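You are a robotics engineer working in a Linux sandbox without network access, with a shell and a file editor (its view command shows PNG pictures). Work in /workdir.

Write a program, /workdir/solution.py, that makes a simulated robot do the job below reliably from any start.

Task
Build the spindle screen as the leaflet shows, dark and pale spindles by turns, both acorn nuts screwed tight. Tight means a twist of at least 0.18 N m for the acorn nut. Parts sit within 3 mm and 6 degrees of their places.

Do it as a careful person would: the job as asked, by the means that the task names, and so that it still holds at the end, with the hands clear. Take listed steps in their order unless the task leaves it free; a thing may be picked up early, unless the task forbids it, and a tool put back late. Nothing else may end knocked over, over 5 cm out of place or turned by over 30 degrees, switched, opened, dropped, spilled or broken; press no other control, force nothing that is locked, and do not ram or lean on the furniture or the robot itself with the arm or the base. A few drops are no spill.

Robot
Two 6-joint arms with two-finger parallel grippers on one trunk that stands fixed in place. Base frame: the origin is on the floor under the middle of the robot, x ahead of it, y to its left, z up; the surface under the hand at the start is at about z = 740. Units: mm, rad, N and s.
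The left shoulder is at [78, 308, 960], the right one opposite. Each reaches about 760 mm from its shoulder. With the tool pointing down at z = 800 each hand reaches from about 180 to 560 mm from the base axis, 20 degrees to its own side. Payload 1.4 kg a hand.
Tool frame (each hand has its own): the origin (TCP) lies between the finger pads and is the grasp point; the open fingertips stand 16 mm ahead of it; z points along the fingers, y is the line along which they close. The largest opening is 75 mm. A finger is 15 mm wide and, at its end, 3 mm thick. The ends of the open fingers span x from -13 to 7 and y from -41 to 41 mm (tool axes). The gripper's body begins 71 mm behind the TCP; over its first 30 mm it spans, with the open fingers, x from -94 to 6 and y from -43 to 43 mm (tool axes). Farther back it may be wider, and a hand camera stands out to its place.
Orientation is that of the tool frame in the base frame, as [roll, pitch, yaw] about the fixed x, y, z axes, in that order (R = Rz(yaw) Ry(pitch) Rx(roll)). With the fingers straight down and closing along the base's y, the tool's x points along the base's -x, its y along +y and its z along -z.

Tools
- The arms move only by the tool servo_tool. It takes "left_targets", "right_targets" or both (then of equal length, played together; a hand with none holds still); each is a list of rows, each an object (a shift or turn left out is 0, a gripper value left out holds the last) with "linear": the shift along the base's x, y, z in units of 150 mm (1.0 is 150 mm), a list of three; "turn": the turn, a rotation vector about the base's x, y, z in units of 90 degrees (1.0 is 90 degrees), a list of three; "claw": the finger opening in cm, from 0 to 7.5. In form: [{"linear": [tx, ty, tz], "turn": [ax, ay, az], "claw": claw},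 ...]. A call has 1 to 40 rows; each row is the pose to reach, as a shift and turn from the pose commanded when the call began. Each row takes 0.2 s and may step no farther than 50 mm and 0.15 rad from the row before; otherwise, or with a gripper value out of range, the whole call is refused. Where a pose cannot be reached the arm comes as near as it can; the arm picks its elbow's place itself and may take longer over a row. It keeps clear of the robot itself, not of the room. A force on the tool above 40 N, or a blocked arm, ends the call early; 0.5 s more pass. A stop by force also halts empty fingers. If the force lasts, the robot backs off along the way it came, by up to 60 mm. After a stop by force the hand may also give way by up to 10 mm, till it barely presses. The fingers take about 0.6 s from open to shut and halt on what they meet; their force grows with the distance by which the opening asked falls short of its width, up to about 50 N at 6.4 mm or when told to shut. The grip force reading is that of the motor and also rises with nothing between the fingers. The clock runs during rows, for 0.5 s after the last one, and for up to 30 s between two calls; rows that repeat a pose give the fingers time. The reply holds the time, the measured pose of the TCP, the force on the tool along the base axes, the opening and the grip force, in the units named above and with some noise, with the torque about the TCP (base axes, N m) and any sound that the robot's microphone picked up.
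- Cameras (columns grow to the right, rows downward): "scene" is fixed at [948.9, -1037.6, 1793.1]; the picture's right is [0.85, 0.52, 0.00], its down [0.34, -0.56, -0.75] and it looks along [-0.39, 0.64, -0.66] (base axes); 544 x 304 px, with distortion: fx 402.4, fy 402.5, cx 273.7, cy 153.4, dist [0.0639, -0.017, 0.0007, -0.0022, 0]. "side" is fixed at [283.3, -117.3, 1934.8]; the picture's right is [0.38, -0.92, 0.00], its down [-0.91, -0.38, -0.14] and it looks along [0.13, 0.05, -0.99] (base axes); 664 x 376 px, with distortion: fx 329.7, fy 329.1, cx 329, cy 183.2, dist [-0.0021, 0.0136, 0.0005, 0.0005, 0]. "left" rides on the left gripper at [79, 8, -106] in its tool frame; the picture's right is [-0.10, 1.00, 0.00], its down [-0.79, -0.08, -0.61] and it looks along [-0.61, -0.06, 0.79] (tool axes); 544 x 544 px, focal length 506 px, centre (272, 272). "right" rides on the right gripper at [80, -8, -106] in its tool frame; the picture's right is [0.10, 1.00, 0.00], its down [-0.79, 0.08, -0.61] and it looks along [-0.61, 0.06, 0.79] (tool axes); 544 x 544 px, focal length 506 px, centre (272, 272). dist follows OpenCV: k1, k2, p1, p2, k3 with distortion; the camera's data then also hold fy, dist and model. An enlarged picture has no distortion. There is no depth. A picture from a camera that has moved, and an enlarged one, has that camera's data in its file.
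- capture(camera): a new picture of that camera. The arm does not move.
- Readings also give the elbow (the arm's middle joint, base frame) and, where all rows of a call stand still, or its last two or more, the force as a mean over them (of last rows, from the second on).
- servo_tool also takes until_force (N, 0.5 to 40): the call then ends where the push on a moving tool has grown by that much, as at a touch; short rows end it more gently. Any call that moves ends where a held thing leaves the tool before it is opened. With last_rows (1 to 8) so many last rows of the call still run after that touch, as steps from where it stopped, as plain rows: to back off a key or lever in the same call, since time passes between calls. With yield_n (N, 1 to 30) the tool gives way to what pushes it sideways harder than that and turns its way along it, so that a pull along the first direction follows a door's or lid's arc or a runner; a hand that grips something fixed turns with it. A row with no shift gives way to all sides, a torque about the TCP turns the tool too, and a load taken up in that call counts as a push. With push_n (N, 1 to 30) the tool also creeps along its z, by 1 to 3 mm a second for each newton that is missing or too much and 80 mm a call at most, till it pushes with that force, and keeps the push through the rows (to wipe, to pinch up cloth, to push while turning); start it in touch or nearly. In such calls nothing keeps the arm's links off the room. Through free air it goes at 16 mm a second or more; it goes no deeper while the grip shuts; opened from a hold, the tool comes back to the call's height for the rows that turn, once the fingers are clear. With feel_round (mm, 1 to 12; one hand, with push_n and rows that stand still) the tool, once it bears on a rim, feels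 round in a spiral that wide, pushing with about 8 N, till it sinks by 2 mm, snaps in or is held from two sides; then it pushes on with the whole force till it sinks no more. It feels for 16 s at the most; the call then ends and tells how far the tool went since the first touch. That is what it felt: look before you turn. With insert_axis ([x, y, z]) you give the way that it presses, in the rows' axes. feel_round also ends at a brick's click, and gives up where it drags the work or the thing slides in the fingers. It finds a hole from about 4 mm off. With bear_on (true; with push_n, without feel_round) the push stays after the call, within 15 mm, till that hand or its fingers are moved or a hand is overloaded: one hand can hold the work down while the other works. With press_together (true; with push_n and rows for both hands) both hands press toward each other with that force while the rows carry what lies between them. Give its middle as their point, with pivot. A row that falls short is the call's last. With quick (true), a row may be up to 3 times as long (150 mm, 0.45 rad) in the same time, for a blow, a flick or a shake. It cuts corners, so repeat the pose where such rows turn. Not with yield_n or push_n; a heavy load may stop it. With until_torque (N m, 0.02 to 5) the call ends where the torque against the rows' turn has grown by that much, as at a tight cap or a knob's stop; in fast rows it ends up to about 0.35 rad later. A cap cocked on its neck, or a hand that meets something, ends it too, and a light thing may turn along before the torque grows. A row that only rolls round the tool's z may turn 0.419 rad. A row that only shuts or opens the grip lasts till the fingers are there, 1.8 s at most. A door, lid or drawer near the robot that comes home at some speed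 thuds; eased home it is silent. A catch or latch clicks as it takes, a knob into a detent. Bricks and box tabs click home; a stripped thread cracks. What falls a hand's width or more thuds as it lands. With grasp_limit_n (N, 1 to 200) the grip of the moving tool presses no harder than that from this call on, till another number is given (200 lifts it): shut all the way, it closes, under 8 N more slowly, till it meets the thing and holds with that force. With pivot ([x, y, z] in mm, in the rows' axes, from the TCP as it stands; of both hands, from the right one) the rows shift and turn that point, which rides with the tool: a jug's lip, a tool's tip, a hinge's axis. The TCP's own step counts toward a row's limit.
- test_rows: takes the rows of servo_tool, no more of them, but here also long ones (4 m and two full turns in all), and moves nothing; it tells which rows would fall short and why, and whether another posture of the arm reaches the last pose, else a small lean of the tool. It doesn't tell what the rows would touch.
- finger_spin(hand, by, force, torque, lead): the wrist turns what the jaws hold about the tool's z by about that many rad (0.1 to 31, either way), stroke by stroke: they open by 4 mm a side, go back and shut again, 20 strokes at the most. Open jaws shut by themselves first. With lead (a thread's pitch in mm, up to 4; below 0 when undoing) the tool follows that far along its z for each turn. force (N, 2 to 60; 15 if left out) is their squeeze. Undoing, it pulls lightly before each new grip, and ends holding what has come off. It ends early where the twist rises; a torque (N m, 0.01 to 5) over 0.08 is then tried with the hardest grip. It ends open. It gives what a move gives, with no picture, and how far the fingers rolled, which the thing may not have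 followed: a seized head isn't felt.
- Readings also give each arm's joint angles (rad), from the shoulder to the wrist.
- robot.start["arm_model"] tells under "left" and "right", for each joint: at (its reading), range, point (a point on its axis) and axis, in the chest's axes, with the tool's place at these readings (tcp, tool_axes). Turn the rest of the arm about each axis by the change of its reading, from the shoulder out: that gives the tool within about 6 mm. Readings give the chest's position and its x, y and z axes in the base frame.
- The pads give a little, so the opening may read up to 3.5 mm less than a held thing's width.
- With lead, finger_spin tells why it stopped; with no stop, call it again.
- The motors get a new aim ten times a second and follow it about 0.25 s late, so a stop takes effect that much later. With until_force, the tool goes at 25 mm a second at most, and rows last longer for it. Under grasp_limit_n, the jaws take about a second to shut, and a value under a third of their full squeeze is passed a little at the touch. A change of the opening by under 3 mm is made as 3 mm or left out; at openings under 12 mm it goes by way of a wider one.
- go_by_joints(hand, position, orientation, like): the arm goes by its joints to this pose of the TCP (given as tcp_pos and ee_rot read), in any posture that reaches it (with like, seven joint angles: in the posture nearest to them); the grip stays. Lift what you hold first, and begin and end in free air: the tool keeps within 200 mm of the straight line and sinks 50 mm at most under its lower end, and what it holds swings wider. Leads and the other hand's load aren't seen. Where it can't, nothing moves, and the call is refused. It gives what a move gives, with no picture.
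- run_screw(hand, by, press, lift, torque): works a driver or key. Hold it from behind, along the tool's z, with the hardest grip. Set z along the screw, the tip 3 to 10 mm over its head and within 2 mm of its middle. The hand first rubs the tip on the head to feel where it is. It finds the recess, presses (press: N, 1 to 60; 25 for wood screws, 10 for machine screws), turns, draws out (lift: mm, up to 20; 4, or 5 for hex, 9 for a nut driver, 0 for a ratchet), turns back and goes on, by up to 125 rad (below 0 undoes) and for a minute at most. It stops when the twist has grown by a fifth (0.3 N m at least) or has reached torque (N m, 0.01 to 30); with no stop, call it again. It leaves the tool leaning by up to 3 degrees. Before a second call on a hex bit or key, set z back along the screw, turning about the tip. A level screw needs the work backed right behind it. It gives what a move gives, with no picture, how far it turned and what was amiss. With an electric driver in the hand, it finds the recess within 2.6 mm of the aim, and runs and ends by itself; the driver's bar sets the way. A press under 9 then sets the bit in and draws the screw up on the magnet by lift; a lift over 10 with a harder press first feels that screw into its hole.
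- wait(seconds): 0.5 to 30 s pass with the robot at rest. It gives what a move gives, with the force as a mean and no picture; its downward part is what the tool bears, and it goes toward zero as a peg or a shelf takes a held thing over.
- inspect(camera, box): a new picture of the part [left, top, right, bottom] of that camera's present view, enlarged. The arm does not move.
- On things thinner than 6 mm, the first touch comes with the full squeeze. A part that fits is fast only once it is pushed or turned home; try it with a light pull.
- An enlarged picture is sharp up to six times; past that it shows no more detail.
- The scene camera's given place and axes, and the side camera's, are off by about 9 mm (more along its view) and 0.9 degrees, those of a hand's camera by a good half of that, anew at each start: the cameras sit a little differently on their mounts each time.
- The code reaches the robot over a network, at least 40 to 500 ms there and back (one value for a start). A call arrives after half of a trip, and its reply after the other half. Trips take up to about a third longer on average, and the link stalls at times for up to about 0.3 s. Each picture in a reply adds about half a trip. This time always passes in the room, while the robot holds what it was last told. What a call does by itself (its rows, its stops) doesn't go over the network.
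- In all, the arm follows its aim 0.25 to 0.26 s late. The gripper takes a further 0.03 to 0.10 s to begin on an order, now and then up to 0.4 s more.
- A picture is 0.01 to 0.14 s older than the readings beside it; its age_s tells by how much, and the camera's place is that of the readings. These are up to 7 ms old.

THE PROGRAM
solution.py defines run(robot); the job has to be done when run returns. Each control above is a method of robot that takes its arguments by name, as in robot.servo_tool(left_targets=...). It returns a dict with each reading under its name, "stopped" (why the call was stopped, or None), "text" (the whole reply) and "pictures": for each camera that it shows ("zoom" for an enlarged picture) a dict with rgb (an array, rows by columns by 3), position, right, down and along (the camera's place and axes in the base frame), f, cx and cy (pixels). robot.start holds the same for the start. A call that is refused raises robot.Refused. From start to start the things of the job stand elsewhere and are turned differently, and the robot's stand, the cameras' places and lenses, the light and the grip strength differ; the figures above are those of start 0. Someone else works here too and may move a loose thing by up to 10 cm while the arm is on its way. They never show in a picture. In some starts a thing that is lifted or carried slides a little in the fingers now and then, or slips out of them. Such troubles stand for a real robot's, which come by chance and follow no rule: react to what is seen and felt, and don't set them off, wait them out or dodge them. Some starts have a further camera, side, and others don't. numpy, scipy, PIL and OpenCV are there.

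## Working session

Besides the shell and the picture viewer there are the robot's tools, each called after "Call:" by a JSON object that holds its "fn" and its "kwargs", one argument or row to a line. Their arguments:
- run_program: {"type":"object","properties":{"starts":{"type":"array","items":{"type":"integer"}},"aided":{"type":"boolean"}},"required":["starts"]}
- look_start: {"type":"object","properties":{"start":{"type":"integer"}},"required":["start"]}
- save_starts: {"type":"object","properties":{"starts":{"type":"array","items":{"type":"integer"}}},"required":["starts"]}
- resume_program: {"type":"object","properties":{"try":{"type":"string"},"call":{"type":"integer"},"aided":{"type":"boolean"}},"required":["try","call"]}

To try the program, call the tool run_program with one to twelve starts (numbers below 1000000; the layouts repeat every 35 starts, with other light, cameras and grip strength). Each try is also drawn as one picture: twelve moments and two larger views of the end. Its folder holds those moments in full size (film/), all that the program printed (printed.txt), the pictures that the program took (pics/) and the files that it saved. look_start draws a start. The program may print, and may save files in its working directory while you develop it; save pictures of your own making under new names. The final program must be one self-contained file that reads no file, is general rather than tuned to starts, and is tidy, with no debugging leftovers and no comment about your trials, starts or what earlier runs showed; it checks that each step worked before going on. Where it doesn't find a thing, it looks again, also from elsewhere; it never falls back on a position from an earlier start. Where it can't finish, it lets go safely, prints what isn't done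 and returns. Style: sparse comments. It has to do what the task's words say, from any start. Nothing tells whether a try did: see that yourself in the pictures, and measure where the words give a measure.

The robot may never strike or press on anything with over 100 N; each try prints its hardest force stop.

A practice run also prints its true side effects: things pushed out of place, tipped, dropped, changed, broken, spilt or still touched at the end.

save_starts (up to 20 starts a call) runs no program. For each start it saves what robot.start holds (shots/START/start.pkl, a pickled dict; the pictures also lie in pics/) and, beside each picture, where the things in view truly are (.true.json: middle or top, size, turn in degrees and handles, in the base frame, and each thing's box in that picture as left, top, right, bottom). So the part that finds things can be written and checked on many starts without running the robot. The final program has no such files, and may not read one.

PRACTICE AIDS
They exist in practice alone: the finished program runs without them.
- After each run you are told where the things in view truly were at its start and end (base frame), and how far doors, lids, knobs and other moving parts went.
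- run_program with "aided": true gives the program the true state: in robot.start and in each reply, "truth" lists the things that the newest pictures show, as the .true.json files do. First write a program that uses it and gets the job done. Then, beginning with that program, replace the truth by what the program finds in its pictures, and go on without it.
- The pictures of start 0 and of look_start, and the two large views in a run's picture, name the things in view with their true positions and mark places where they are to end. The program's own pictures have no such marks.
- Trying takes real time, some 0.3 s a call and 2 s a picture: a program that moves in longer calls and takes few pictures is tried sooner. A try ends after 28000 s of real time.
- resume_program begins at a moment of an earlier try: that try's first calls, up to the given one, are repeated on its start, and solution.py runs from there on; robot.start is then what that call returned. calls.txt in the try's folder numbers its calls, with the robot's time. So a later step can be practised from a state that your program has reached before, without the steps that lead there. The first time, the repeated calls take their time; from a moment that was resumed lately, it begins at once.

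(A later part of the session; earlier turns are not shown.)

View /tmp/t019.png

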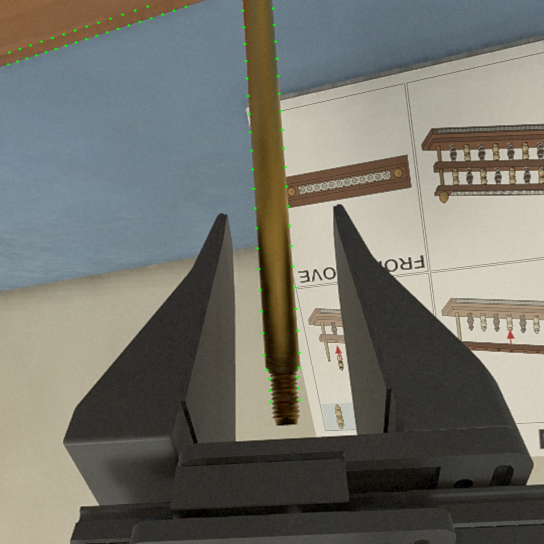

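Call:
{"fn": "run_program", "kwargs": {
  "starts": [1332,1336,1340,1341,1345,1346,1349,1351,1353,1356,1359,1363],
  "aided": false
}}

```text
start 1332: the program ran to its end; ended at 1797 s after 906 calls; force stops 0; side effects: none; picture: runs/040_start1332/film.png
truly, at the start (base frame, mm): screen plinth middle [566.0, 10.0, 843.0], turned -96.0 degrees; bobbin spindle middle [493.0, -308.0, 789.0], turned -112.0 degrees; ball spindle middle [510.0, 366.0, 789.0], turned -71.0 degrees; bobbin spindle middle [474.0, -355.0, 789.0], turned -112.0 degrees; ball spindle middle [493.0, 413.0, 789.0], turned -71.0 degrees; ball spindle middle [526.0, 319.0, 789.0], turned -71.0 degrees; bobbin spindle middle [455.0, -401.0, 789.0], turned -112.0 degrees; ball spindle middle [543.0, 272.0, 789.0], turned -71.0 degrees; bobbin spindle middle [436.0, -447.0, 789.0], turned -112.0 degrees; ball spindle middle [553.0, 408.0, 789.0], turned -71.0 degrees; ball spindle middle [570.0, 361.0, 789.0], turned -71.0 degrees; bobbin spindle middle [516.0, -398.0, 789.0], turned -112.0 degrees; ball spindle middle [587.0, 314.0, 789.0], turned -71.0 degrees; bobbin spindle middle [497.0, -445.0, 789.0], turned -112.0 degrees; pierced rail middle [437.0, -11.0, 751.0], turned -91.0 degrees; inlaid rail middle [347.0, 50.0, 751.0], turned -89.0 degrees
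truly, at the end (base frame, mm): screen plinth middle [438.0, -3.0, 843.0], turned -90.0 degrees; bobbin spindle middle [438.0, -45.0, 883.0], turned -77.0 degrees; ball spindle middle [438.0, -88.0, 883.0], turned -74.0 degrees; bobbin spindle middle [438.0, -87.0, 803.0], turned -106.0 degrees; ball spindle middle [439.0, 123.0, 803.0], turned -91.0 degrees; ball spindle middle [437.0, -129.0, 803.0], turned -135.0 degrees; bobbin spindle middle [438.0, 38.0, 883.0], turned -59.0 degrees; ball spindle middle [438.0, -3.0, 883.0], turned -137.0 degrees; bobbin spindle middle [437.0, -3.0, 803.0], turned -15.0 degrees; ball spindle middle [438.0, 81.0, 883.0], turned -73.0 degrees; ball spindle middle [438.0, -45.0, 803.0], turned -121.0 degrees; bobbin spindle middle [438.0, 122.0, 883.0], turned -62.0 degrees; ball spindle middle [438.0, 39.0, 803.0], turned -105.0 degrees; bobbin spindle middle [437.0, -129.0, 883.0], turned -46.0 degrees; pierced rail middle [438.0, -3.0, 843.0], turned -90.0 degrees; inlaid rail middle [438.0, -4.0, 923.0], turned -90.0 degrees
Trouble: the pierced rail is not down on the spindles.
The screen is built and both nuts are tight.

start 1336: the program ran to its end; ended at 1546 s after 846 calls; force stops 0; side effects: none; picture: runs/040_start1336/film.png
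truly, at the start (base frame, mm): screen plinth middle [425.0, 3.0, 843.0], turned 85.0 degrees; bobbin spindle middle [439.0, -278.0, 789.0], turned -102.0 degrees; ball spindle middle [326.0, 369.0, 789.0], turned -65.0 degrees; bobbin spindle middle [429.0, -327.0, 789.0], turned -102.0 degrees; ball spindle middle [304.0, 415.0, 789.0], turned -65.0 degrees; ball spindle middle [347.0, 324.0, 789.0], turned -65.0 degrees; bobbin spindle middle [418.0, -375.0, 789.0], turned -102.0 degrees; ball spindle middle [368.0, 279.0, 789.0], turned -65.0 degrees; bobbin spindle middle [408.0, -424.0, 789.0], turned -102.0 degrees; ball spindle middle [365.0, 415.0, 789.0], turned -65.0 degrees; ball spindle middle [386.0, 370.0, 789.0], turned -65.0 degrees; bobbin spindle middle [477.0, -363.0, 789.0], turned -102.0 degrees; ball spindle middle [407.0, 325.0, 789.0], turned -65.0 degrees; bobbin spindle middle [467.0, -411.0, 789.0], turned -102.0 degrees; pierced rail middle [301.0, -116.0, 751.0], turned -88.0 degrees; inlaid rail middle [223.0, 93.0, 751.0], turned -87.0 degrees
truly, at the end (base frame, mm): screen plinth middle [422.0, 5.0, 843.0], turned 83.0 degrees; bobbin spindle middle [412.0, -78.0, 803.0], turned -112.0 degrees; ball spindle middle [421.0, 5.0, 883.0], turned -113.0 degrees; bobbin spindle middle [417.0, -37.0, 883.0], turned -67.0 degrees; ball spindle middle [431.0, 88.0, 883.0], turned 158.0 degrees; ball spindle middle [427.0, 46.0, 803.0], turned -111.0 degrees; bobbin spindle middle [422.0, 5.0, 803.0], turned -21.0 degrees; ball spindle middle [407.0, -120.0, 803.0], turned -157.0 degrees; bobbin spindle middle [427.0, 46.0, 883.0], turned -36.0 degrees; ball spindle middle [436.0, 129.0, 803.0], turned -126.0 degrees; ball spindle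 middle [417.0, -38.0, 803.0], turned -129.0 degrees; bobbin spindle middle [431.0, 88.0, 803.0], turned -22.0 degrees; ball spindle middle [412.0, -79.0, 883.0], turned -155.0 degrees; bobbin spindle middle [407.0, -121.0, 883.0], turned -51.0 degrees; pierced rail middle [421.0, 5.0, 843.0], turned -97.0 degrees; inlaid rail middle [422.0, 4.0, 923.0], turned -96.0 degrees
Trouble: there is no clear way for the right arm.
Trouble: the nut is not where it was.
The screen is built and both nuts are tight.

start 1340: the program ran to its end; ended at 1581 s after 862 calls; force stops 0; side effects: none; picture: runs/040_start1340/film.png
truly, at the start (base frame, mm): screen plinth middle [550.0, -94.0, 843.0], turned -84.0 degrees; bobbin spindle middle [563.0, -409.0, 789.0], turned -123.0 degrees; ball spindle middle [419.0, 280.0, 789.0], turned -83.0 degrees; bobbin spindle middle [536.0, -451.0, 789.0], turned -123.0 degrees; ball spindle middle [413.0, 330.0, 789.0], turned -83.0 degrees; ball spindle middle [425.0, 230.0, 789.0], turned -83.0 degrees; bobbin spindle middle [509.0, -494.0, 789.0], turned -123.0 degrees; ball spindle middle [431.0, 181.0, 789.0], turned -83.0 degrees; bobbin spindle middle [482.0, -536.0, 789.0], turned -123.0 degrees; ball spindle middle [471.0, 311.0, 789.0], turned -83.0 degrees; ball spindle middle [477.0, 262.0, 789.0], turned -83.0 degrees; bobbin spindle middle [568.0, -502.0, 789.0], turned -123.0 degrees; ball spindle middle [483.0, 212.0, 789.0], turned -83.0 degrees; bobbin spindle middle [541.0, -544.0, 789.0], turned -123.0 degrees; pierced rail middle [413.0, -73.0, 751.0], turned -91.0 degrees; inlaid rail middle [303.0, -103.0, 751.0], turned -102.0 degrees
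truly, at the end (base frame, mm): screen plinth middle [355.0, -86.0, 843.0], turned -91.0 degrees; bobbin spindle middle [354.0, -128.0, 883.0], turned -77.0 degrees; ball spindle middle [355.0, -86.0, 883.0], turned -149.0 degrees; bobbin spindle middle [356.0, -86.0, 803.0], turned -107.0 degrees; ball spindle middle [354.0, -212.0, 803.0], turned -151.0 degrees; ball spindle middle [355.0, -128.0, 803.0], turned -138.0 degrees; bobbin spindle middle [354.0, -211.0, 883.0], turned -60.0 degrees; ball spindle middle [355.0, -170.0, 883.0], turned -167.0 degrees; bobbin spindle middle [356.0, -2.0, 803.0], turned -15.0 degrees; ball spindle middle [356.0, -2.0, 883.0], turned -166.0 degrees; ball spindle middle [356.0, 40.0, 803.0], turned -123.0 degrees; bobbin spindle middle [356.0, 40.0, 883.0], turned -33.0 degrees; ball spindle middle [356.0, -44.0, 803.0], turned -122.0 degrees; bobbin spindle middle [355.0, -44.0, 883.0], turned -45.0 degrees; pierced rail middle [355.0, -86.0, 843.0], turned -91.0 degrees; inlaid rail middle [355.0, -86.0, 923.0], turned -90.0 degrees
The screen is built and both nuts are tight.

start 1341: the program ran to its end; ended at 1645 s after 928 calls; force stops 0; side effects: none; picture: runs/040_start1341/film.png
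truly, at the start (base frame, mm): screen plinth middle [509.0, -23.0, 843.0], turned -92.0 degrees; bobbin spindle middle [488.0, -289.0, 789.0], turned -102.0 degrees; ball spindle middle [387.0, 366.0, 789.0], turned -106.0 degrees; bobbin spindle middle [477.0, -338.0, 789.0], turned -102.0 degrees; ball spindle middle [402.0, 413.0, 789.0], turned -106.0 degrees; ball spindle middle [373.0, 318.0, 789.0], turned -106.0 degrees; bobbin spindle middle [466.0, -387.0, 789.0], turned -102.0 degrees; ball spindle middle [359.0, 270.0, 789.0], turned -106.0 degrees; bobbin spindle middle [456.0, -436.0, 789.0], turned -102.0 degrees; ball spindle middle [447.0, 374.0, 789.0], turned -106.0 degrees; ball spindle middle [433.0, 326.0, 789.0], turned -106.0 degrees; bobbin spindle middle [526.0, -374.0, 789.0], turned -102.0 degrees; ball spindle middle [419.0, 278.0, 789.0], turned -106.0 degrees; bobbin spindle middle [515.0, -423.0, 789.0], turned -102.0 degrees; pierced rail middle [279.0, -60.0, 751.0], turned -78.0 degrees; inlaid rail middle [180.0, -16.0, 751.0], turned 93.0 degrees
truly, at the end (base frame, mm): screen plinth middle [407.0, -13.0, 843.0], turned -90.0 degrees; bobbin spindle middle [406.0, -13.0, 803.0], turned -30.0 degrees; ball spindle middle [407.0, -54.0, 803.0], turned -165.0 degrees; bobbin spindle middle [406.0, 29.0, 883.0], turned -45.0 degrees; ball spindle middle [407.0, 29.0, 803.0], turned -151.0 degrees; ball spindle middle [406.0, -139.0, 803.0], turned -164.0 degrees; bobbin spindle middle [406.0, -97.0, 803.0], turned -90.0 degrees; ball spindle middle [406.0, -97.0, 883.0], turned -179.0 degrees; bobbin spindle middle [406.0, -54.0, 883.0], turned -60.0 degrees; ball spindle middle [406.0, 72.0, 883.0], turned 162.0 degrees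; ball spindle middle [406.0, -13.0, 883.0], turned -178.0 degrees; bobbin spindle middle [407.0, -139.0, 883.0], turned -45.0 degrees; ball spindle middle [406.0, 113.0, 803.0], turned -134.0 degrees; bobbin spindle middle [407.0, 71.0, 803.0], turned -15.0 degrees; pierced rail middle [406.0, -13.0, 843.0], turned -90.0 degrees; inlaid rail middle [406.0, -12.0, 923.0], turned 90.0 degrees
  return _methods._mean(a, axis=axis, dtype=dtype,
  ret = ret.dtype.type(ret / rcount)
Trouble: the inlaid rail is not where it was.
Trouble: the nut has been moved.
The screen is built and both nuts are tight.

start 1345: the program ran to its end; ended at 1545 s after 889 calls; force stops 0; side effects: none; picture: runs/040_start1345/film.png
truly, at the start (base frame, mm): screen plinth middle [605.0, 77.0, 843.0], turned 178.0 degrees; bobbin spindle middle [541.0, -178.0, 789.0], turned -103.0 degrees; ball spindle middle [516.0, 293.0, 789.0], turned -94.0 degrees; bobbin spindle middle [530.0, -227.0, 789.0], turned -103.0 degrees; ball spindle middle [519.0, 343.0, 789.0], turned -94.0 degrees; ball spindle middle [512.0, 243.0, 789.0], turned -94.0 degrees; bobbin spindle middle [519.0, -275.0, 789.0], turned -103.0 degrees; ball spindle middle [509.0, 193.0, 789.0], turned -94.0 degrees; bobbin spindle middle [508.0, -324.0, 789.0], turned -103.0 degrees; ball spindle middle [573.0, 314.0, 789.0], turned -94.0 degrees; ball spindle middle [569.0, 264.0, 789.0], turned -94.0 degrees; bobbin spindle middle [578.0, -263.0, 789.0], turned -103.0 degrees; ball spindle middle [566.0, 214.0, 789.0], turned -94.0 degrees; bobbin spindle middle [567.0, -312.0, 789.0], turned -103.0 degrees; pierced rail middle [229.0, 80.0, 751.0], turned -91.0 degrees; inlaid rail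 middle [286.0, 71.0, 751.0], turned -88.0 degrees
truly, at the end (base frame, mm): screen plinth middle [394.0, -64.0, 843.0], turned -91.0 degrees; bobbin spindle middle [395.0, -23.0, 883.0], turned -78.0 degrees; ball spindle middle [397.0, 61.0, 803.0], turned -151.0 degrees; bobbin spindle middle [391.0, -190.0, 883.0], turned -62.0 degrees; ball spindle middle [393.0, -106.0, 803.0], turned -152.0 degrees; ball spindle middle [391.0, -191.0, 803.0], turned -151.0 degrees; bobbin spindle middle [396.0, 19.0, 803.0], turned -45.0 degrees; ball spindle middle [393.0, -65.0, 883.0], turned -151.0 degrees; bobbin spindle middle [397.0, 61.0, 884.0], turned -30.0 degrees; ball spindle middle [392.0, -148.0, 883.0], turned -91.0 degrees; ball spindle middle [395.0, -22.0, 803.0], turned -135.0 degrees; bobbin spindle middle [394.0, -65.0, 803.0], turned -32.0 degrees; ball spindle middle [396.0, 20.0, 883.0], turned -167.0 degrees; bobbin spindle middle [392.0, -148.0, 803.0], turned -106.0 degrees; pierced rail middle [394.0, -65.0, 843.0], turned -92.0 degrees; inlaid rail middle [394.0, -65.0, 923.0], turned -92.0 degrees
The screen is built and both nuts are tight.

start 1346: the program ran to its end; ended at 222 s after 89 calls; force stops 0; side effects: none; picture: runs/040_start1346/film.png
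truly, at the start (base frame, mm): screen plinth middle [543.0, 7.0, 843.0], turned -172.0 degrees; bobbin spindle middle [457.0, -274.0, 789.0], turned -69.0 degrees; ball spindle middle [375.0, 281.0, 789.0], turned -99.0 degrees; bobbin spindle middle [475.0, -321.0, 789.0], turned -69.0 degrees; ball spindle middle [383.0, 331.0, 789.0], turned -99.0 degrees; ball spindle middle [367.0, 232.0, 789.0], turned -99.0 degrees; bobbin spindle middle [494.0, -367.0, 789.0], turned -69.0 degrees; ball spindle middle [359.0, 182.0, 789.0], turned -99.0 degrees; bobbin spindle middle [512.0, -414.0, 789.0], turned -69.0 degrees; ball spindle middle [433.0, 297.0, 789.0], turned -99.0 degrees; ball spindle middle [425.0, 248.0, 789.0], turned -99.0 degrees; bobbin spindle middle [536.0, -324.0, 789.0], turned -69.0 degrees; ball spindle middle [417.0, 199.0, 789.0], turned -99.0 degrees; bobbin spindle middle [554.0, -371.0, 789.0], turned -69.0 degrees; pierced rail middle [209.0, 161.0, 751.0], turned 90.0 degrees; inlaid rail middle [222.0, -281.0, 751.0], turned -101.0 degrees
truly, at the end (base frame, mm): screen plinth middle [451.0, 5.0, 843.0], turned -176.0 degrees; bobbin spindle middle [457.0, -274.0, 789.0], turned -69.0 degrees; ball spindle middle [375.0, 281.0, 789.0], turned -99.0 degrees; bobbin spindle middle [475.0, -321.0, 789.0], turned -69.0 degrees; ball spindle middle [383.0, 331.0, 789.0], turned -99.0 degrees; ball spindle middle [367.0, 232.0, 789.0], turned -99.0 degrees; bobbin spindle middle [494.0, -367.0, 789.0], turned -69.0 degrees; ball spindle middle [359.0, 182.0, 789.0], turned -99.0 degrees; bobbin spindle middle [512.0, -414.0, 789.0], turned -69.0 degrees; ball spindle middle [433.0, 297.0, 789.0], turned -99.0 degrees; ball spindle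 middle [425.0, 248.0, 789.0], turned -99.0 degrees; bobbin spindle middle [536.0, -324.0, 789.0], turned -69.0 degrees; ball spindle middle [417.0, 199.0, 789.0], turned -99.0 degrees; bobbin spindle middle [554.0, -371.0, 789.0], turned -69.0 degrees; pierced rail middle [209.0, 161.0, 751.0], turned 90.0 degrees; inlaid rail middle [222.0, -281.0, 751.0], turned -101.0 degrees
Trouble: the nut has been moved.
Trouble: there is no place for the pierced rail.
Trouble: there is no place for the pierced rail.
Trouble: there is no place for the pierced rail.
Trouble: there is no place for the pierced rail.
Trouble: there is no place for the pierced rail.
Trouble: there is no place for the pierced rail.
Stopped at bringing the plinth within reach: there is no place for the pierced rail. Not done: bringing the plinth within reach, spindle 1 of the lower row, spindle 7 of the lower row, spindle 3 of the lower row, spindle 5 of the lower row, spindle 2 of the lower row, spindle 4 of the lower row, spindle 6 of the lower row, checking the lower row, the pierced rail, spindle 1 of the upper row, spindle 7 of the upper row, spindle 3 of the upper row, spindle 5 of the upper row, spindle 2 of the upper row, spindle 4 of the upper row, spindle 6 of the upper row, checking the upper row, the inlaid rail, the first nut, the second nut, tightening the nuts, checking the screen, clearing the hands.

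start 1349: the program ran to its end; ended at 1520 s after 880 calls; force stops 0; side effects: none; picture: runs/040_start1349/film.png
truly, at the start (base frame, mm): screen plinth middle [471.0, 9.0, 843.0], turned 99.0 degrees; bobbin spindle middle [532.0, -302.0, 789.0], turned -128.0 degrees; ball spindle middle [463.0, 380.0, 789.0], turned -115.0 degrees; bobbin spindle middle [501.0, -342.0, 789.0], turned -128.0 degrees; ball spindle middle [484.0, 426.0, 789.0], turned -115.0 degrees; ball spindle middle [442.0, 335.0, 789.0], turned -115.0 degrees; bobbin spindle middle [471.0, -381.0, 789.0], turned -128.0 degrees; ball spindle middle [421.0, 290.0, 789.0], turned -115.0 degrees; bobbin spindle middle [440.0, -421.0, 789.0], turned -128.0 degrees; ball spindle middle [523.0, 380.0, 789.0], turned -115.0 degrees; ball spindle middle [502.0, 335.0, 789.0], turned -115.0 degrees; bobbin spindle middle [530.0, -395.0, 789.0], turned -128.0 degrees; ball spindle middle [481.0, 289.0, 789.0], turned -115.0 degrees; bobbin spindle middle [499.0, -435.0, 789.0], turned -128.0 degrees; pierced rail middle [313.0, 78.0, 751.0], turned 92.0 degrees; inlaid rail middle [199.0, 3.0, 751.0], turned 97.0 degrees
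truly, at the end (base frame, mm): screen plinth middle [420.0, -17.0, 843.0], turned 90.0 degrees; bobbin spindle middle [420.0, 26.0, 883.0], turned -77.0 degrees; ball spindle middle [420.0, 67.0, 883.0], turned 164.0 degrees; bobbin spindle middle [421.0, 68.0, 803.0], turned -48.0 degrees; ball spindle middle [420.0, -16.0, 883.0], turned 150.0 degrees; ball spindle middle [420.0, -59.0, 803.0], turned -165.0 degrees; bobbin spindle middle [420.0, -17.0, 803.0], turned -46.0 degrees; ball spindle middle [419.0, -143.0, 803.0], turned 177.0 degrees; bobbin spindle middle [419.0, -101.0, 803.0], turned -106.0 degrees; ball spindle middle [420.0, 25.0, 803.0], turned -168.0 degrees; ball spindle middle [420.0, 109.0, 803.0], turned -150.0 degrees; bobbin spindle middle [419.0, -143.0, 883.0], turned -76.0 degrees; ball spindle middle [419.0, -101.0, 883.0], turned 164.0 degrees; bobbin spindle middle [419.0, -58.0, 883.0], turned -75.0 degrees; pierced rail middle [420.0, -16.0, 843.0], turned 90.0 degrees; inlaid rail middle [419.0, -17.0, 923.0], turned -90.0 degrees
Trouble: the nut has been moved.
The screen is built and both nuts are tight.

start 1351: the program ran to its end; ended at 1449 s after 825 calls; force stops 0; side effects: none; picture: runs/040_start1351/film.png
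truly, at the start (base frame, mm): screen plinth middle [546.0, -17.0, 843.0], turned -97.0 degrees; bobbin spindle middle [552.0, -289.0, 789.0], turned -106.0 degrees; ball spindle middle [380.0, 386.0, 789.0], turned -69.0 degrees; bobbin spindle middle [538.0, -337.0, 789.0], turned -106.0 degrees; ball spindle middle [362.0, 433.0, 789.0], turned -69.0 degrees; ball spindle middle [397.0, 339.0, 789.0], turned -69.0 degrees; bobbin spindle middle [524.0, -385.0, 789.0], turned -106.0 degrees; ball spindle middle [415.0, 292.0, 789.0], turned -69.0 degrees; bobbin spindle middle [510.0, -433.0, 789.0], turned -106.0 degrees; ball spindle middle [422.0, 429.0, 789.0], turned -69.0 degrees; ball spindle middle [440.0, 382.0, 789.0], turned -69.0 degrees; bobbin spindle middle [584.0, -377.0, 789.0], turned -106.0 degrees; ball spindle middle [458.0, 335.0, 789.0], turned -69.0 degrees; bobbin spindle middle [570.0, -425.0, 789.0], turned -106.0 degrees; pierced rail middle [421.0, 17.0, 751.0], turned -85.0 degrees; inlaid rail middle [289.0, 54.0, 751.0], turned -88.0 degrees
truly, at the end (base frame, mm): screen plinth middle [418.0, -19.0, 843.0], turned -91.0 degrees; bobbin spindle middle [419.0, 107.0, 883.0], turned -60.0 degrees; ball spindle middle [417.0, -103.0, 883.0], turned -91.0 degrees; bobbin spindle middle [416.0, -146.0, 883.0], turned -60.0 degrees; ball spindle middle [418.0, 23.0, 803.0], turned -121.0 degrees; ball spindle middle [416.0, -145.0, 803.0], turned -137.0 degrees; bobbin spindle middle [417.0, -61.0, 883.0], turned -61.0 degrees; ball spindle middle [418.0, 65.0, 883.0], turned -77.0 degrees; bobbin spindle middle [417.0, -103.0, 803.0], turned -90.0 degrees; ball spindle middle [417.0, -61.0, 803.0], turned -136.0 degrees; ball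 spindle middle [418.0, -19.0, 883.0], turned -151.0 degrees; bobbin spindle middle [417.0, 23.0, 883.0], turned -60.0 degrees; ball spindle middle [420.0, 107.0, 803.0], turned -106.0 degrees; bobbin spindle middle [419.0, 65.0, 803.0], turned -16.0 degrees; pierced rail middle [417.0, -19.0, 843.0], turned -91.0 degrees; inlaid rail middle [418.0, -19.0, 923.0], turned -91.0 degrees
The screen is built and both nuts are tight.

start 1353: the program ran to its end; ended at 1475 s after 834 calls; force stops 0; side effects: none; picture: runs/040_start1353/film.png
truly, at the start (base frame, mm): screen plinth middle [587.0, 57.0, 843.0], turned -76.0 degrees; bobbin spindle middle [398.0, -227.0, 789.0], turned -83.0 degrees; ball spindle middle [517.0, 450.0, 789.0], turned -70.0 degrees; bobbin spindle middle [404.0, -277.0, 789.0], turned -83.0 degrees; ball spindle middle [500.0, 497.0, 789.0], turned -70.0 degrees; ball spindle middle [534.0, 403.0, 789.0], turned -70.0 degrees; bobbin spindle middle [410.0, -326.0, 789.0], turned -83.0 degrees; ball spindle middle [550.0, 356.0, 789.0], turned -70.0 degrees; bobbin spindle middle [416.0, -376.0, 789.0], turned -83.0 degrees; ball spindle middle [560.0, 492.0, 789.0], turned -70.0 degrees; ball spindle middle [577.0, 445.0, 789.0], turned -70.0 degrees; bobbin spindle middle [462.0, -295.0, 789.0], turned -83.0 degrees; ball spindle middle [594.0, 398.0, 789.0], turned -70.0 degrees; bobbin spindle middle [468.0, -345.0, 789.0], turned -83.0 degrees; pierced rail middle [425.0, 106.0, 751.0], turned -89.0 degrees; inlaid rail middle [351.0, 75.0, 751.0], turned 91.0 degrees
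truly, at the end (base frame, mm): screen plinth middle [443.0, 49.0, 843.0], turned -90.0 degrees; bobbin spindle middle [443.0, 133.0, 803.0], turned -30.0 degrees; ball spindle middle [442.0, 174.0, 803.0], turned -60.0 degrees; bobbin spindle middle [443.0, -77.0, 883.0], turned -44.0 degrees; ball spindle middle [443.0, 91.0, 803.0], turned -120.0 degrees; ball spindle middle [442.0, 133.0, 883.0], turned -151.0 degrees; bobbin spindle middle [442.0, 174.0, 883.0], turned -29.0 degrees; ball spindle middle [443.0, -77.0, 803.0], turned -136.0 degrees; bobbin spindle middle [442.0, 6.0, 883.0], turned -30.0 degrees; ball spindle middle [443.0, 7.0, 803.0], turned -135.0 degrees; ball spindle middle [443.0, -35.0, 883.0], turned -164.0 degrees; bobbin spindle middle [442.0, 90.0, 883.0], turned -44.0 degrees; ball spindle middle [443.0, 49.0, 883.0], turned -75.0 degrees; bobbin spindle middle [443.0, 48.0, 803.0], turned 0.0 degrees; pierced rail middle [442.0, 49.0, 843.0], turned -90.0 degrees; inlaid rail middle [442.0, 48.0, 923.0], turned 90.0 degrees
The screen is built and both nuts are tight.

start 1356: the program ran to its end; ended at 1443 s after 836 calls; force stops 0; side effects: none; picture: runs/040_start1356/film.png
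truly, at the start (base frame, mm): screen plinth middle [418.0, 65.0, 843.0], turned -82.0 degrees; bobbin spindle middle [316.0, -241.0, 789.0], turned -77.0 degrees; ball spindle middle [411.0, 422.0, 789.0], turned -81.0 degrees; bobbin spindle middle [328.0, -290.0, 789.0], turned -77.0 degrees; ball spindle middle [403.0, 471.0, 789.0], turned -81.0 degrees; ball spindle middle [419.0, 372.0, 789.0], turned -81.0 degrees; bobbin spindle middle [339.0, -338.0, 789.0], turned -77.0 degrees; ball spindle middle [427.0, 323.0, 789.0], turned -81.0 degrees; bobbin spindle middle [350.0, -387.0, 789.0], turned -77.0 degrees; ball spindle middle [461.0, 455.0, 789.0], turned -81.0 degrees; ball spindle middle [469.0, 406.0, 789.0], turned -81.0 degrees; bobbin spindle middle [387.0, -301.0, 789.0], turned -77.0 degrees; ball spindle middle [477.0, 357.0, 789.0], turned -81.0 degrees; bobbin spindle middle [398.0, -350.0, 789.0], turned -77.0 degrees; pierced rail middle [270.0, 119.0, 751.0], turned -92.0 degrees; inlaid rail middle [185.0, 19.0, 751.0], turned -88.0 degrees
truly, at the end (base frame, mm): screen plinth middle [417.0, 65.0, 843.0], turned -82.0 degrees; bobbin spindle middle [406.0, 148.0, 803.0], turned -5.0 degrees; ball spindle middle [427.0, -18.0, 883.0], turned -170.0 degrees; bobbin spindle middle [417.0, 65.0, 803.0], turned 8.0 degrees; ball spindle middle [411.0, 106.0, 803.0], turned -127.0 degrees; ball spindle middle [433.0, -60.0, 803.0], turned -143.0 degrees; bobbin spindle middle [400.0, 190.0, 883.0], turned -24.0 degrees; ball spindle middle [416.0, 65.0, 883.0], turned -157.0 degrees; bobbin spindle middle [422.0, 24.0, 883.0], turned -22.0 degrees; ball spindle middle [422.0, 23.0, 803.0], turned -141.0 degrees; ball spindle middle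 [405.0, 148.0, 883.0], turned -82.0 degrees; bobbin spindle middle [428.0, -18.0, 803.0], turned -68.0 degrees; ball spindle middle [400.0, 190.0, 803.0], turned -112.0 degrees; bobbin spindle middle [411.0, 107.0, 883.0], turned -22.0 degrees; pierced rail middle [416.0, 65.0, 843.0], turned -82.0 degrees; inlaid rail middle [416.0, 65.0, 923.0], turned 98.0 degrees
Trouble: the hand was stopped at the inlaid rail.
The screen is built and both nuts are tight.

start 1359: the program ran to its end; ended at 1489 s after 860 calls; force stops 0; side effects: none; picture: runs/040_start1359/film.png
truly, at the start (base frame, mm): screen plinth middle [594.0, -28.0, 843.0], turned -80.0 degrees; bobbin spindle middle [513.0, -290.0, 789.0], turned -84.0 degrees; ball spindle middle [460.0, 363.0, 789.0], turned -94.0 degrees; bobbin spindle middle [518.0, -340.0, 789.0], turned -84.0 degrees; ball spindle middle [464.0, 413.0, 789.0], turned -94.0 degrees; ball spindle middle [457.0, 313.0, 789.0], turned -94.0 degrees; bobbin spindle middle [524.0, -390.0, 789.0], turned -84.0 degrees; ball spindle middle [454.0, 263.0, 789.0], turned -94.0 degrees; bobbin spindle middle [530.0, -439.0, 789.0], turned -84.0 degrees; ball spindle middle [517.0, 384.0, 789.0], turned -94.0 degrees; ball spindle middle [513.0, 334.0, 789.0], turned -94.0 degrees; bobbin spindle middle [576.0, -359.0, 789.0], turned -84.0 degrees; ball spindle middle [510.0, 284.0, 789.0], turned -94.0 degrees; bobbin spindle middle [581.0, -408.0, 789.0], turned -84.0 degrees; pierced rail middle [433.0, -101.0, 751.0], turned -90.0 degrees; inlaid rail middle [358.0, -108.0, 751.0], turned 97.0 degrees
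truly, at the end (base frame, mm): screen plinth middle [426.0, -26.0, 843.0], turned -90.0 degrees; bobbin spindle middle [427.0, -151.0, 883.0], turned -44.0 degrees; ball spindle middle [426.0, 16.0, 803.0], turned -150.0 degrees; bobbin spindle middle [425.0, 101.0, 883.0], turned -30.0 degrees; ball spindle middle [426.0, -109.0, 883.0], turned -105.0 degrees; ball spindle middle [426.0, -26.0, 883.0], turned -165.0 degrees; bobbin spindle middle [427.0, -110.0, 803.0], turned -72.0 degrees; ball spindle middle [427.0, -152.0, 803.0], turned -149.0 degrees; bobbin spindle middle [426.0, -68.0, 883.0], turned -43.0 degrees; ball spindle middle [426.0, -68.0, 803.0], turned -149.0 degrees; ball spindle middle [425.0, 58.0, 883.0], turned -89.0 degrees; bobbin spindle middle [425.0, 58.0, 803.0], turned 1.0 degrees; ball spindle middle [425.0, 100.0, 803.0], turned -120.0 degrees; bobbin spindle middle [426.0, -26.0, 803.0], turned 0.0 degrees; pierced rail middle [426.0, -26.0, 843.0], turned -90.0 degrees; inlaid rail middle [425.0, -26.0, 923.0], turned 90.0 degrees
The screen is built and both nuts are tight.

start 1363: the program ran to its end; ended at 1614 s after 870 calls; force stops 0; side effects: none; picture: runs/040_start1363/film.png
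truly, at the start (base frame, mm): screen plinth middle [627.0, -6.0, 843.0], turned -90.0 degrees; bobbin spindle middle [442.0, -209.0, 789.0], turned -97.0 degrees; ball spindle middle [492.0, 353.0, 789.0], turned -58.0 degrees; bobbin spindle middle [436.0, -259.0, 789.0], turned -97.0 degrees; ball spindle middle [466.0, 396.0, 789.0], turned -58.0 degrees; ball spindle middle [518.0, 311.0, 789.0], turned -58.0 degrees; bobbin spindle middle [429.0, -309.0, 789.0], turned -97.0 degrees; ball spindle middle [544.0, 268.0, 789.0], turned -58.0 degrees; bobbin spindle middle [423.0, -358.0, 789.0], turned -97.0 degrees; ball spindle middle [526.0, 403.0, 789.0], turned -58.0 degrees; ball spindle middle [552.0, 361.0, 789.0], turned -58.0 degrees; bobbin spindle middle [487.0, -291.0, 789.0], turned -97.0 degrees; ball spindle middle [578.0, 318.0, 789.0], turned -58.0 degrees; bobbin spindle middle [481.0, -340.0, 789.0], turned -97.0 degrees; pierced rail middle [465.0, 35.0, 751.0], turned -77.0 degrees; inlaid rail middle [354.0, 56.0, 751.0], turned -86.0 degrees
truly, at the end (base frame, mm): screen plinth middle [406.0, 62.0, 843.0], turned -80.0 degrees; bobbin spindle middle [414.0, 21.0, 883.0], turned -64.0 degrees; ball spindle middle [384.0, 186.0, 803.0], turned -80.0 degrees; bobbin spindle middle [391.0, 144.0, 803.0], turned -37.0 degrees; ball spindle middle [428.0, -62.0, 803.0], turned -125.0 degrees; ball spindle middle [413.0, 21.0, 803.0], turned -96.0 degrees; bobbin spindle middle [384.0, 187.0, 883.0], turned -34.0 degrees; ball spindle middle [421.0, -21.0, 883.0], turned -124.0 degrees; bobbin spindle middle [428.0, -61.0, 883.0], turned -35.0 degrees; ball spindle middle [398.0, 103.0, 803.0], turned -110.0 degrees; ball spindle middle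 [406.0, 63.0, 883.0], turned -124.0 degrees; bobbin spindle middle [399.0, 103.0, 883.0], turned -47.0 degrees; ball spindle middle [392.0, 145.0, 883.0], turned -126.0 degrees; bobbin spindle middle [406.0, 62.0, 803.0], turned -18.0 degrees; pierced rail middle [406.0, 62.0, 843.0], turned -80.0 degrees; inlaid rail middle [406.0, 62.0, 923.0], turned -80.0 degrees
The screen is built and both nuts are tight.
```

```bash
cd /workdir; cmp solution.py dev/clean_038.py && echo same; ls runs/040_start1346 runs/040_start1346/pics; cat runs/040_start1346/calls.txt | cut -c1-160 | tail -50
```

```text
same
runs/040_start1346:
calls.txt
film
film.png
pics
printed.txt
solution.py

runs/040_start1346/pics:
000_left.json
000_left.png
000_right.json
000_right.png
000_scene.json
000_scene.png
000_side.json
000_side.png
002_zoom.json
002_zoom.png
003_zoom.json
003_zoom.png
007_left.json
007_left.png
010_left.json
010_left.png
013_left.json
013_left.png
017_left.json
017_left.png
020_left.json
020_left.png
025_right.json
025_right.png
027_right.json
027_right.png
031_right.json
031_right.png
035_right.json
035_right.png
038_right.json
038_right.png
047_right.json
047_right.png
050_right.json
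050_right.png
065_right.json
065_right.png
069_right.json
069_right.png
074_right.json
074_right.png
077_right.json
077_right.png
081_right.json
081_right.png
087_right.json
087_right.png
097_right.json
097_right.png
099_zoom.json
099_zoom.png
101_zoom.json
101_zoom.png
105_left.json
105_left.png
108_right.json
108_right.png
111_right.json
111_right.png
113_left.json
113_left.png
40 114.8 s servo_tool
41 118.0 s servo_tool
42 120.0 s servo_tool
43 121.2 s servo_tool
44 123.1 s servo_tool
45 127.2 s servo_tool
46 128.4 s servo_tool
47 128.5 s capture
48 131.8 s servo_tool
49 135.3 s servo_tool
50 135.4 s capture
51 141.8 s servo_tool
52 143.2 s servo_tool
53 150.2 s servo_tool
54 150.2 s capture
55 152.4 s servo_tool
56 152.5 s capture
57 154.1 s servo_tool
58 155.1 s servo_tool
59 156.3 s servo_tool
60 156.4 s capture
61 157.8 s servo_tool
62 159.1 s servo_tool
63 160.3 s servo_tool
64 162.8 s servo_tool
65 162.9 s capture
66 164.3 s servo_tool
67 165.6 s servo_tool
68 166.6 s servo_tool
69 167.6 s servo_tool
70 168.6 s servo_tool
71 169.6 s servo_tool
72 170.8 s servo_tool
73 172.8 s servo_tool
74 172.9 s capture
75 179.7 s servo_tool
76 182.3 s inspect
77 186.8 s inspect
78 194.9 s servo_tool
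79 196.7 s servo_tool
80 196.8 s capture
81 202.3 s servo_tool
82 203.6 s servo_tool
83 203.6 s capture
84 206.6 s servo_tool
85 206.8 s capture
86 209.4 s servo_tool
87 209.5 s capture
88 217.7 s servo_tool
89 221.8 s servo_tool
```

View /workdir/runs/040_start1346/film.png

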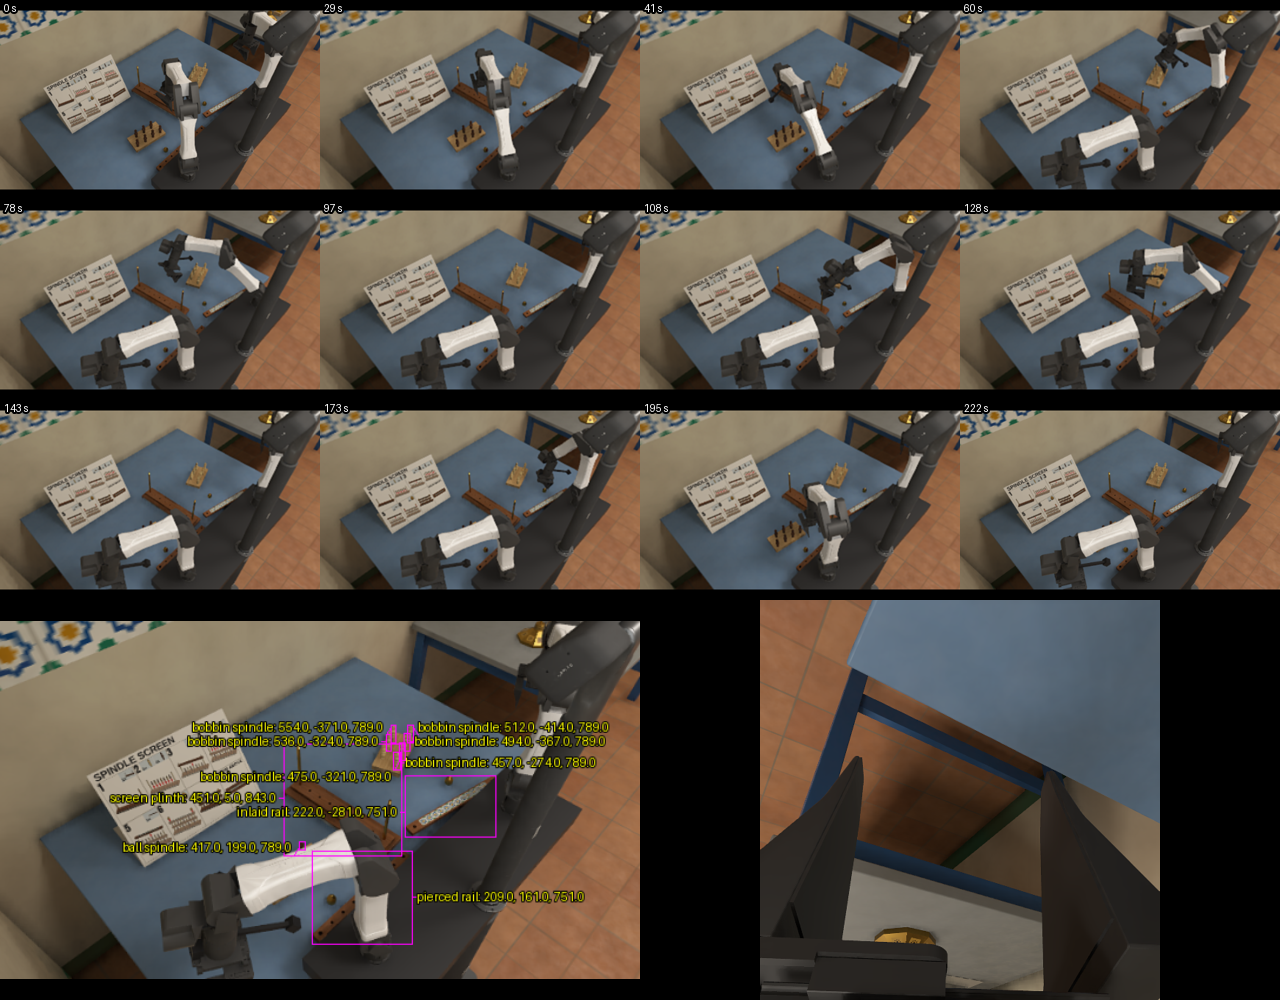

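View /workdir/runs/040_start1363/film.png

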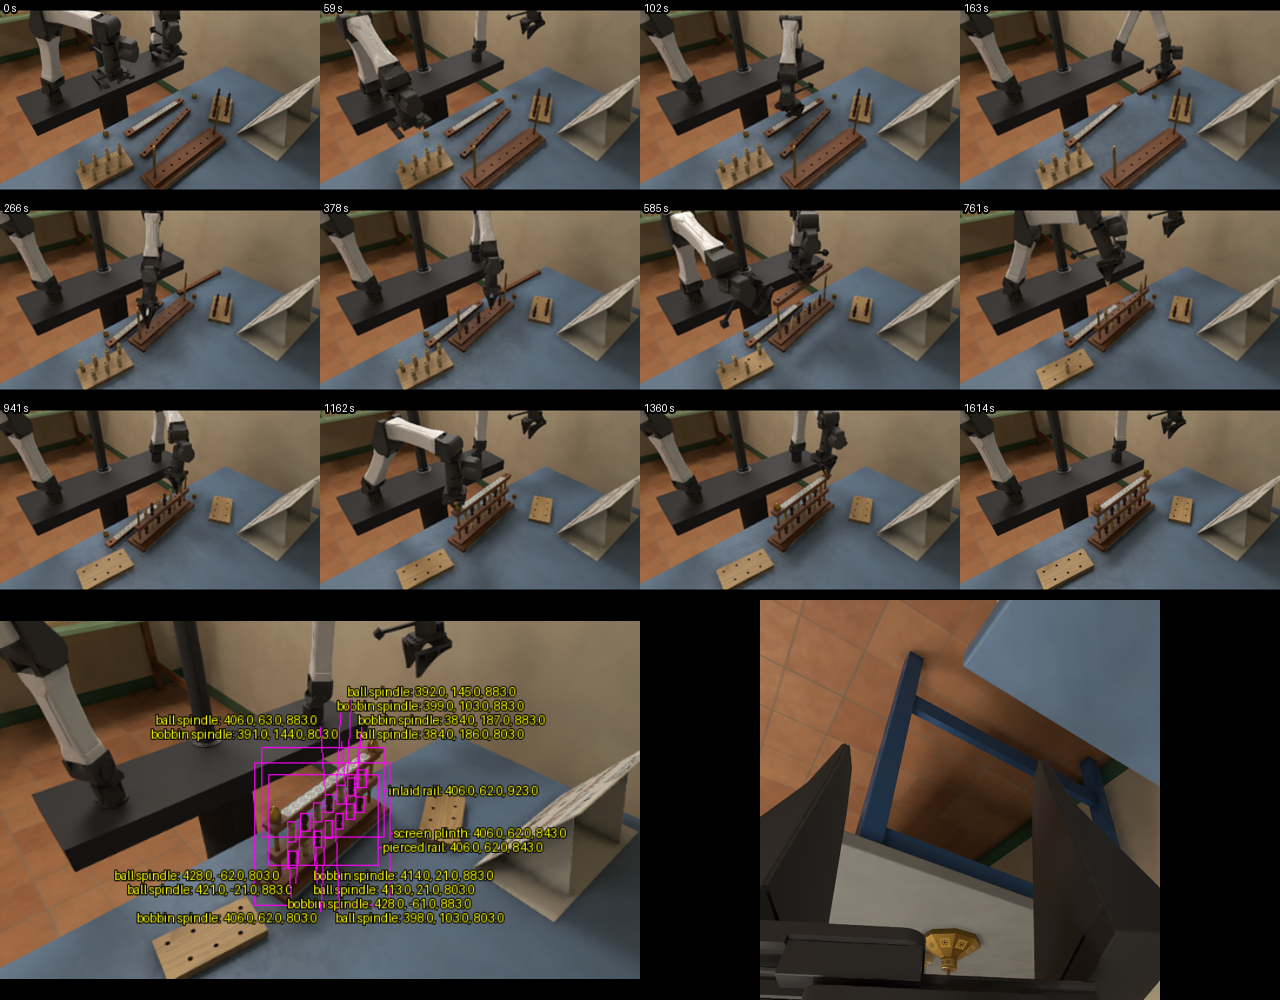

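Call:
{"fn": "save_starts", "kwargs": {
  "starts": [1346,1341]
}}

```text
shots/1346: start.pkl, pics/000_scene.true.json, pics/000_right.true.json, pics/000_left.true.json, pics/000_side.true.json
shots/1341: start.pkl, pics/000_scene.true.json, pics/000_right.true.json, pics/000_left.true.json, pics/000_side.true.json
```

```bash
cd /workdir; grep -n "mean(" dev/src/*.py | cut -c1-190; timeout 300 python dev/mock.py 16 15 | cut -c1-170
```

```text
dev/src/1_base.py:142:            found.append((X, D, N * np.sign(N @ (a - self.points.mean(0)))[:, None]))
dev/src/2_arm.py:127:        errors = self.joints.error_map(q.reshape(-1, 6).mean(0)) @ self.joints.errors
dev/src/3_vision.py:41:        level = 1.8 * (np.maximum(profile, 0).mean((1, 2)) + 0.004) ** 0.55
dev/src/3_vision.py:70:    grey = change.mean(-1)
dev/src/3_vision.py:71:    return np.sqrt(grey ** 2 + 6 * ((change - grey[..., None]) ** 2).mean(-1))
dev/src/3_vision.py:180:            merit = view.edge_maps(blur)[direction, v[..., 1], v[..., 0]].mean(1) - 0.002 * (z * z).sum(1)
dev/src/3_vision.py:237:            return min(hits.mean(), hits[crosswise].mean() + 0.2)
dev/src/3_vision.py:238:        return hits.mean()
dev/src/3_vision.py:244:        return np.sqrt(2 * np.mean((H @ (A @ P @ A.T) * H).sum(1)))
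dev/src/3_vision.py:324:        return merits.max(), T, np.hypot(np.sqrt((off ** 2).mean(0)), (4, 4, (15 if round_body else 1.5) * DEG))
dev/src/4_world.py:60:            worths.append(match[rack][0] + np.mean(seen) if rack in match and len(seen) > 1 else np.nan)
dev/src/4_world.py:109:            if there.get(rack) and len(seen) > 2 and np.mean(seen) < 0.5:
dev/src/4_world.py:173:                worth = 0.5 * match[body][0] + 0.5 * np.mean([m for m, _ in match.values()])
dev/src/4_world.py:203:        if seen.mean() < 0.15:
dev/src/4_world.py:205:        return self.pierced if Grid.read(colours["red"], X)[seen].mean() > 0.5 else self.inlaid
dev/src/4_world.py:212:        return "dark" if dark[cells].mean() > 0.05 else "pale"
dev/src/6_job.py:158:            self.descend(arm, self.aim(arm, site, arm.world()), heights.mean() + (-8 if jammed else 13), level=True)
dev/src/6_job.py:190:        return norm(off[:, :2], axis=1).max(), off[:, 2].mean()
dev/src/6_job.py:377:        middle = tips[tips[:, 2] < lowest + depth].mean(0) @ rail.world()[:3, 0] * rail.world()[:3, 0]
dev/src/6_job.py:529:        self.plinth.put(None, flat(*np.mean(rods, 0)[:2], yaw), sd)
dev/src/6_job.py:658:            middle = np.mean([spindle.at(0, 0, 40) for spindle in unseen], 0)
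start 16 ok calls 652 pics 182 t 1569 cpu 36
     bringing the plint: MOVE [543.   7.] -172.0 [458.  12.] -176.1 1
     bringing the plint: MOVE [458.  11.] -176.1 [ 360. -105.] -100.0 2
     bringing the plint: STOW nut [ 464. -180.] 0.0 39.0
     bringing the plint: STOW inlaid rail [ 264. -400.] -66.0 28.8
     the pierced rail: plan pierced rail -99 None
     the pierced rail: STOW nut [312. 360.] 0.0 36.6
     the pierced rail: SHOVE left [ 10. 270.   0.] 9.8
start 15 ok calls 624 pics 174 t 1491 cpu 27
     bringing the plint: MOVE [605.  77.] 178.0 [434. -93.] -148.9 1
     bringing the plint: STOW nut [ 272. -300.] 0.0 39.0
     bringing the plint: STOW inlaid rail [304. 260.] -90.0 40.2
     bringing the plint: MOVE [434. -93.] -148.9 [400. -60.] -90.0 2
```

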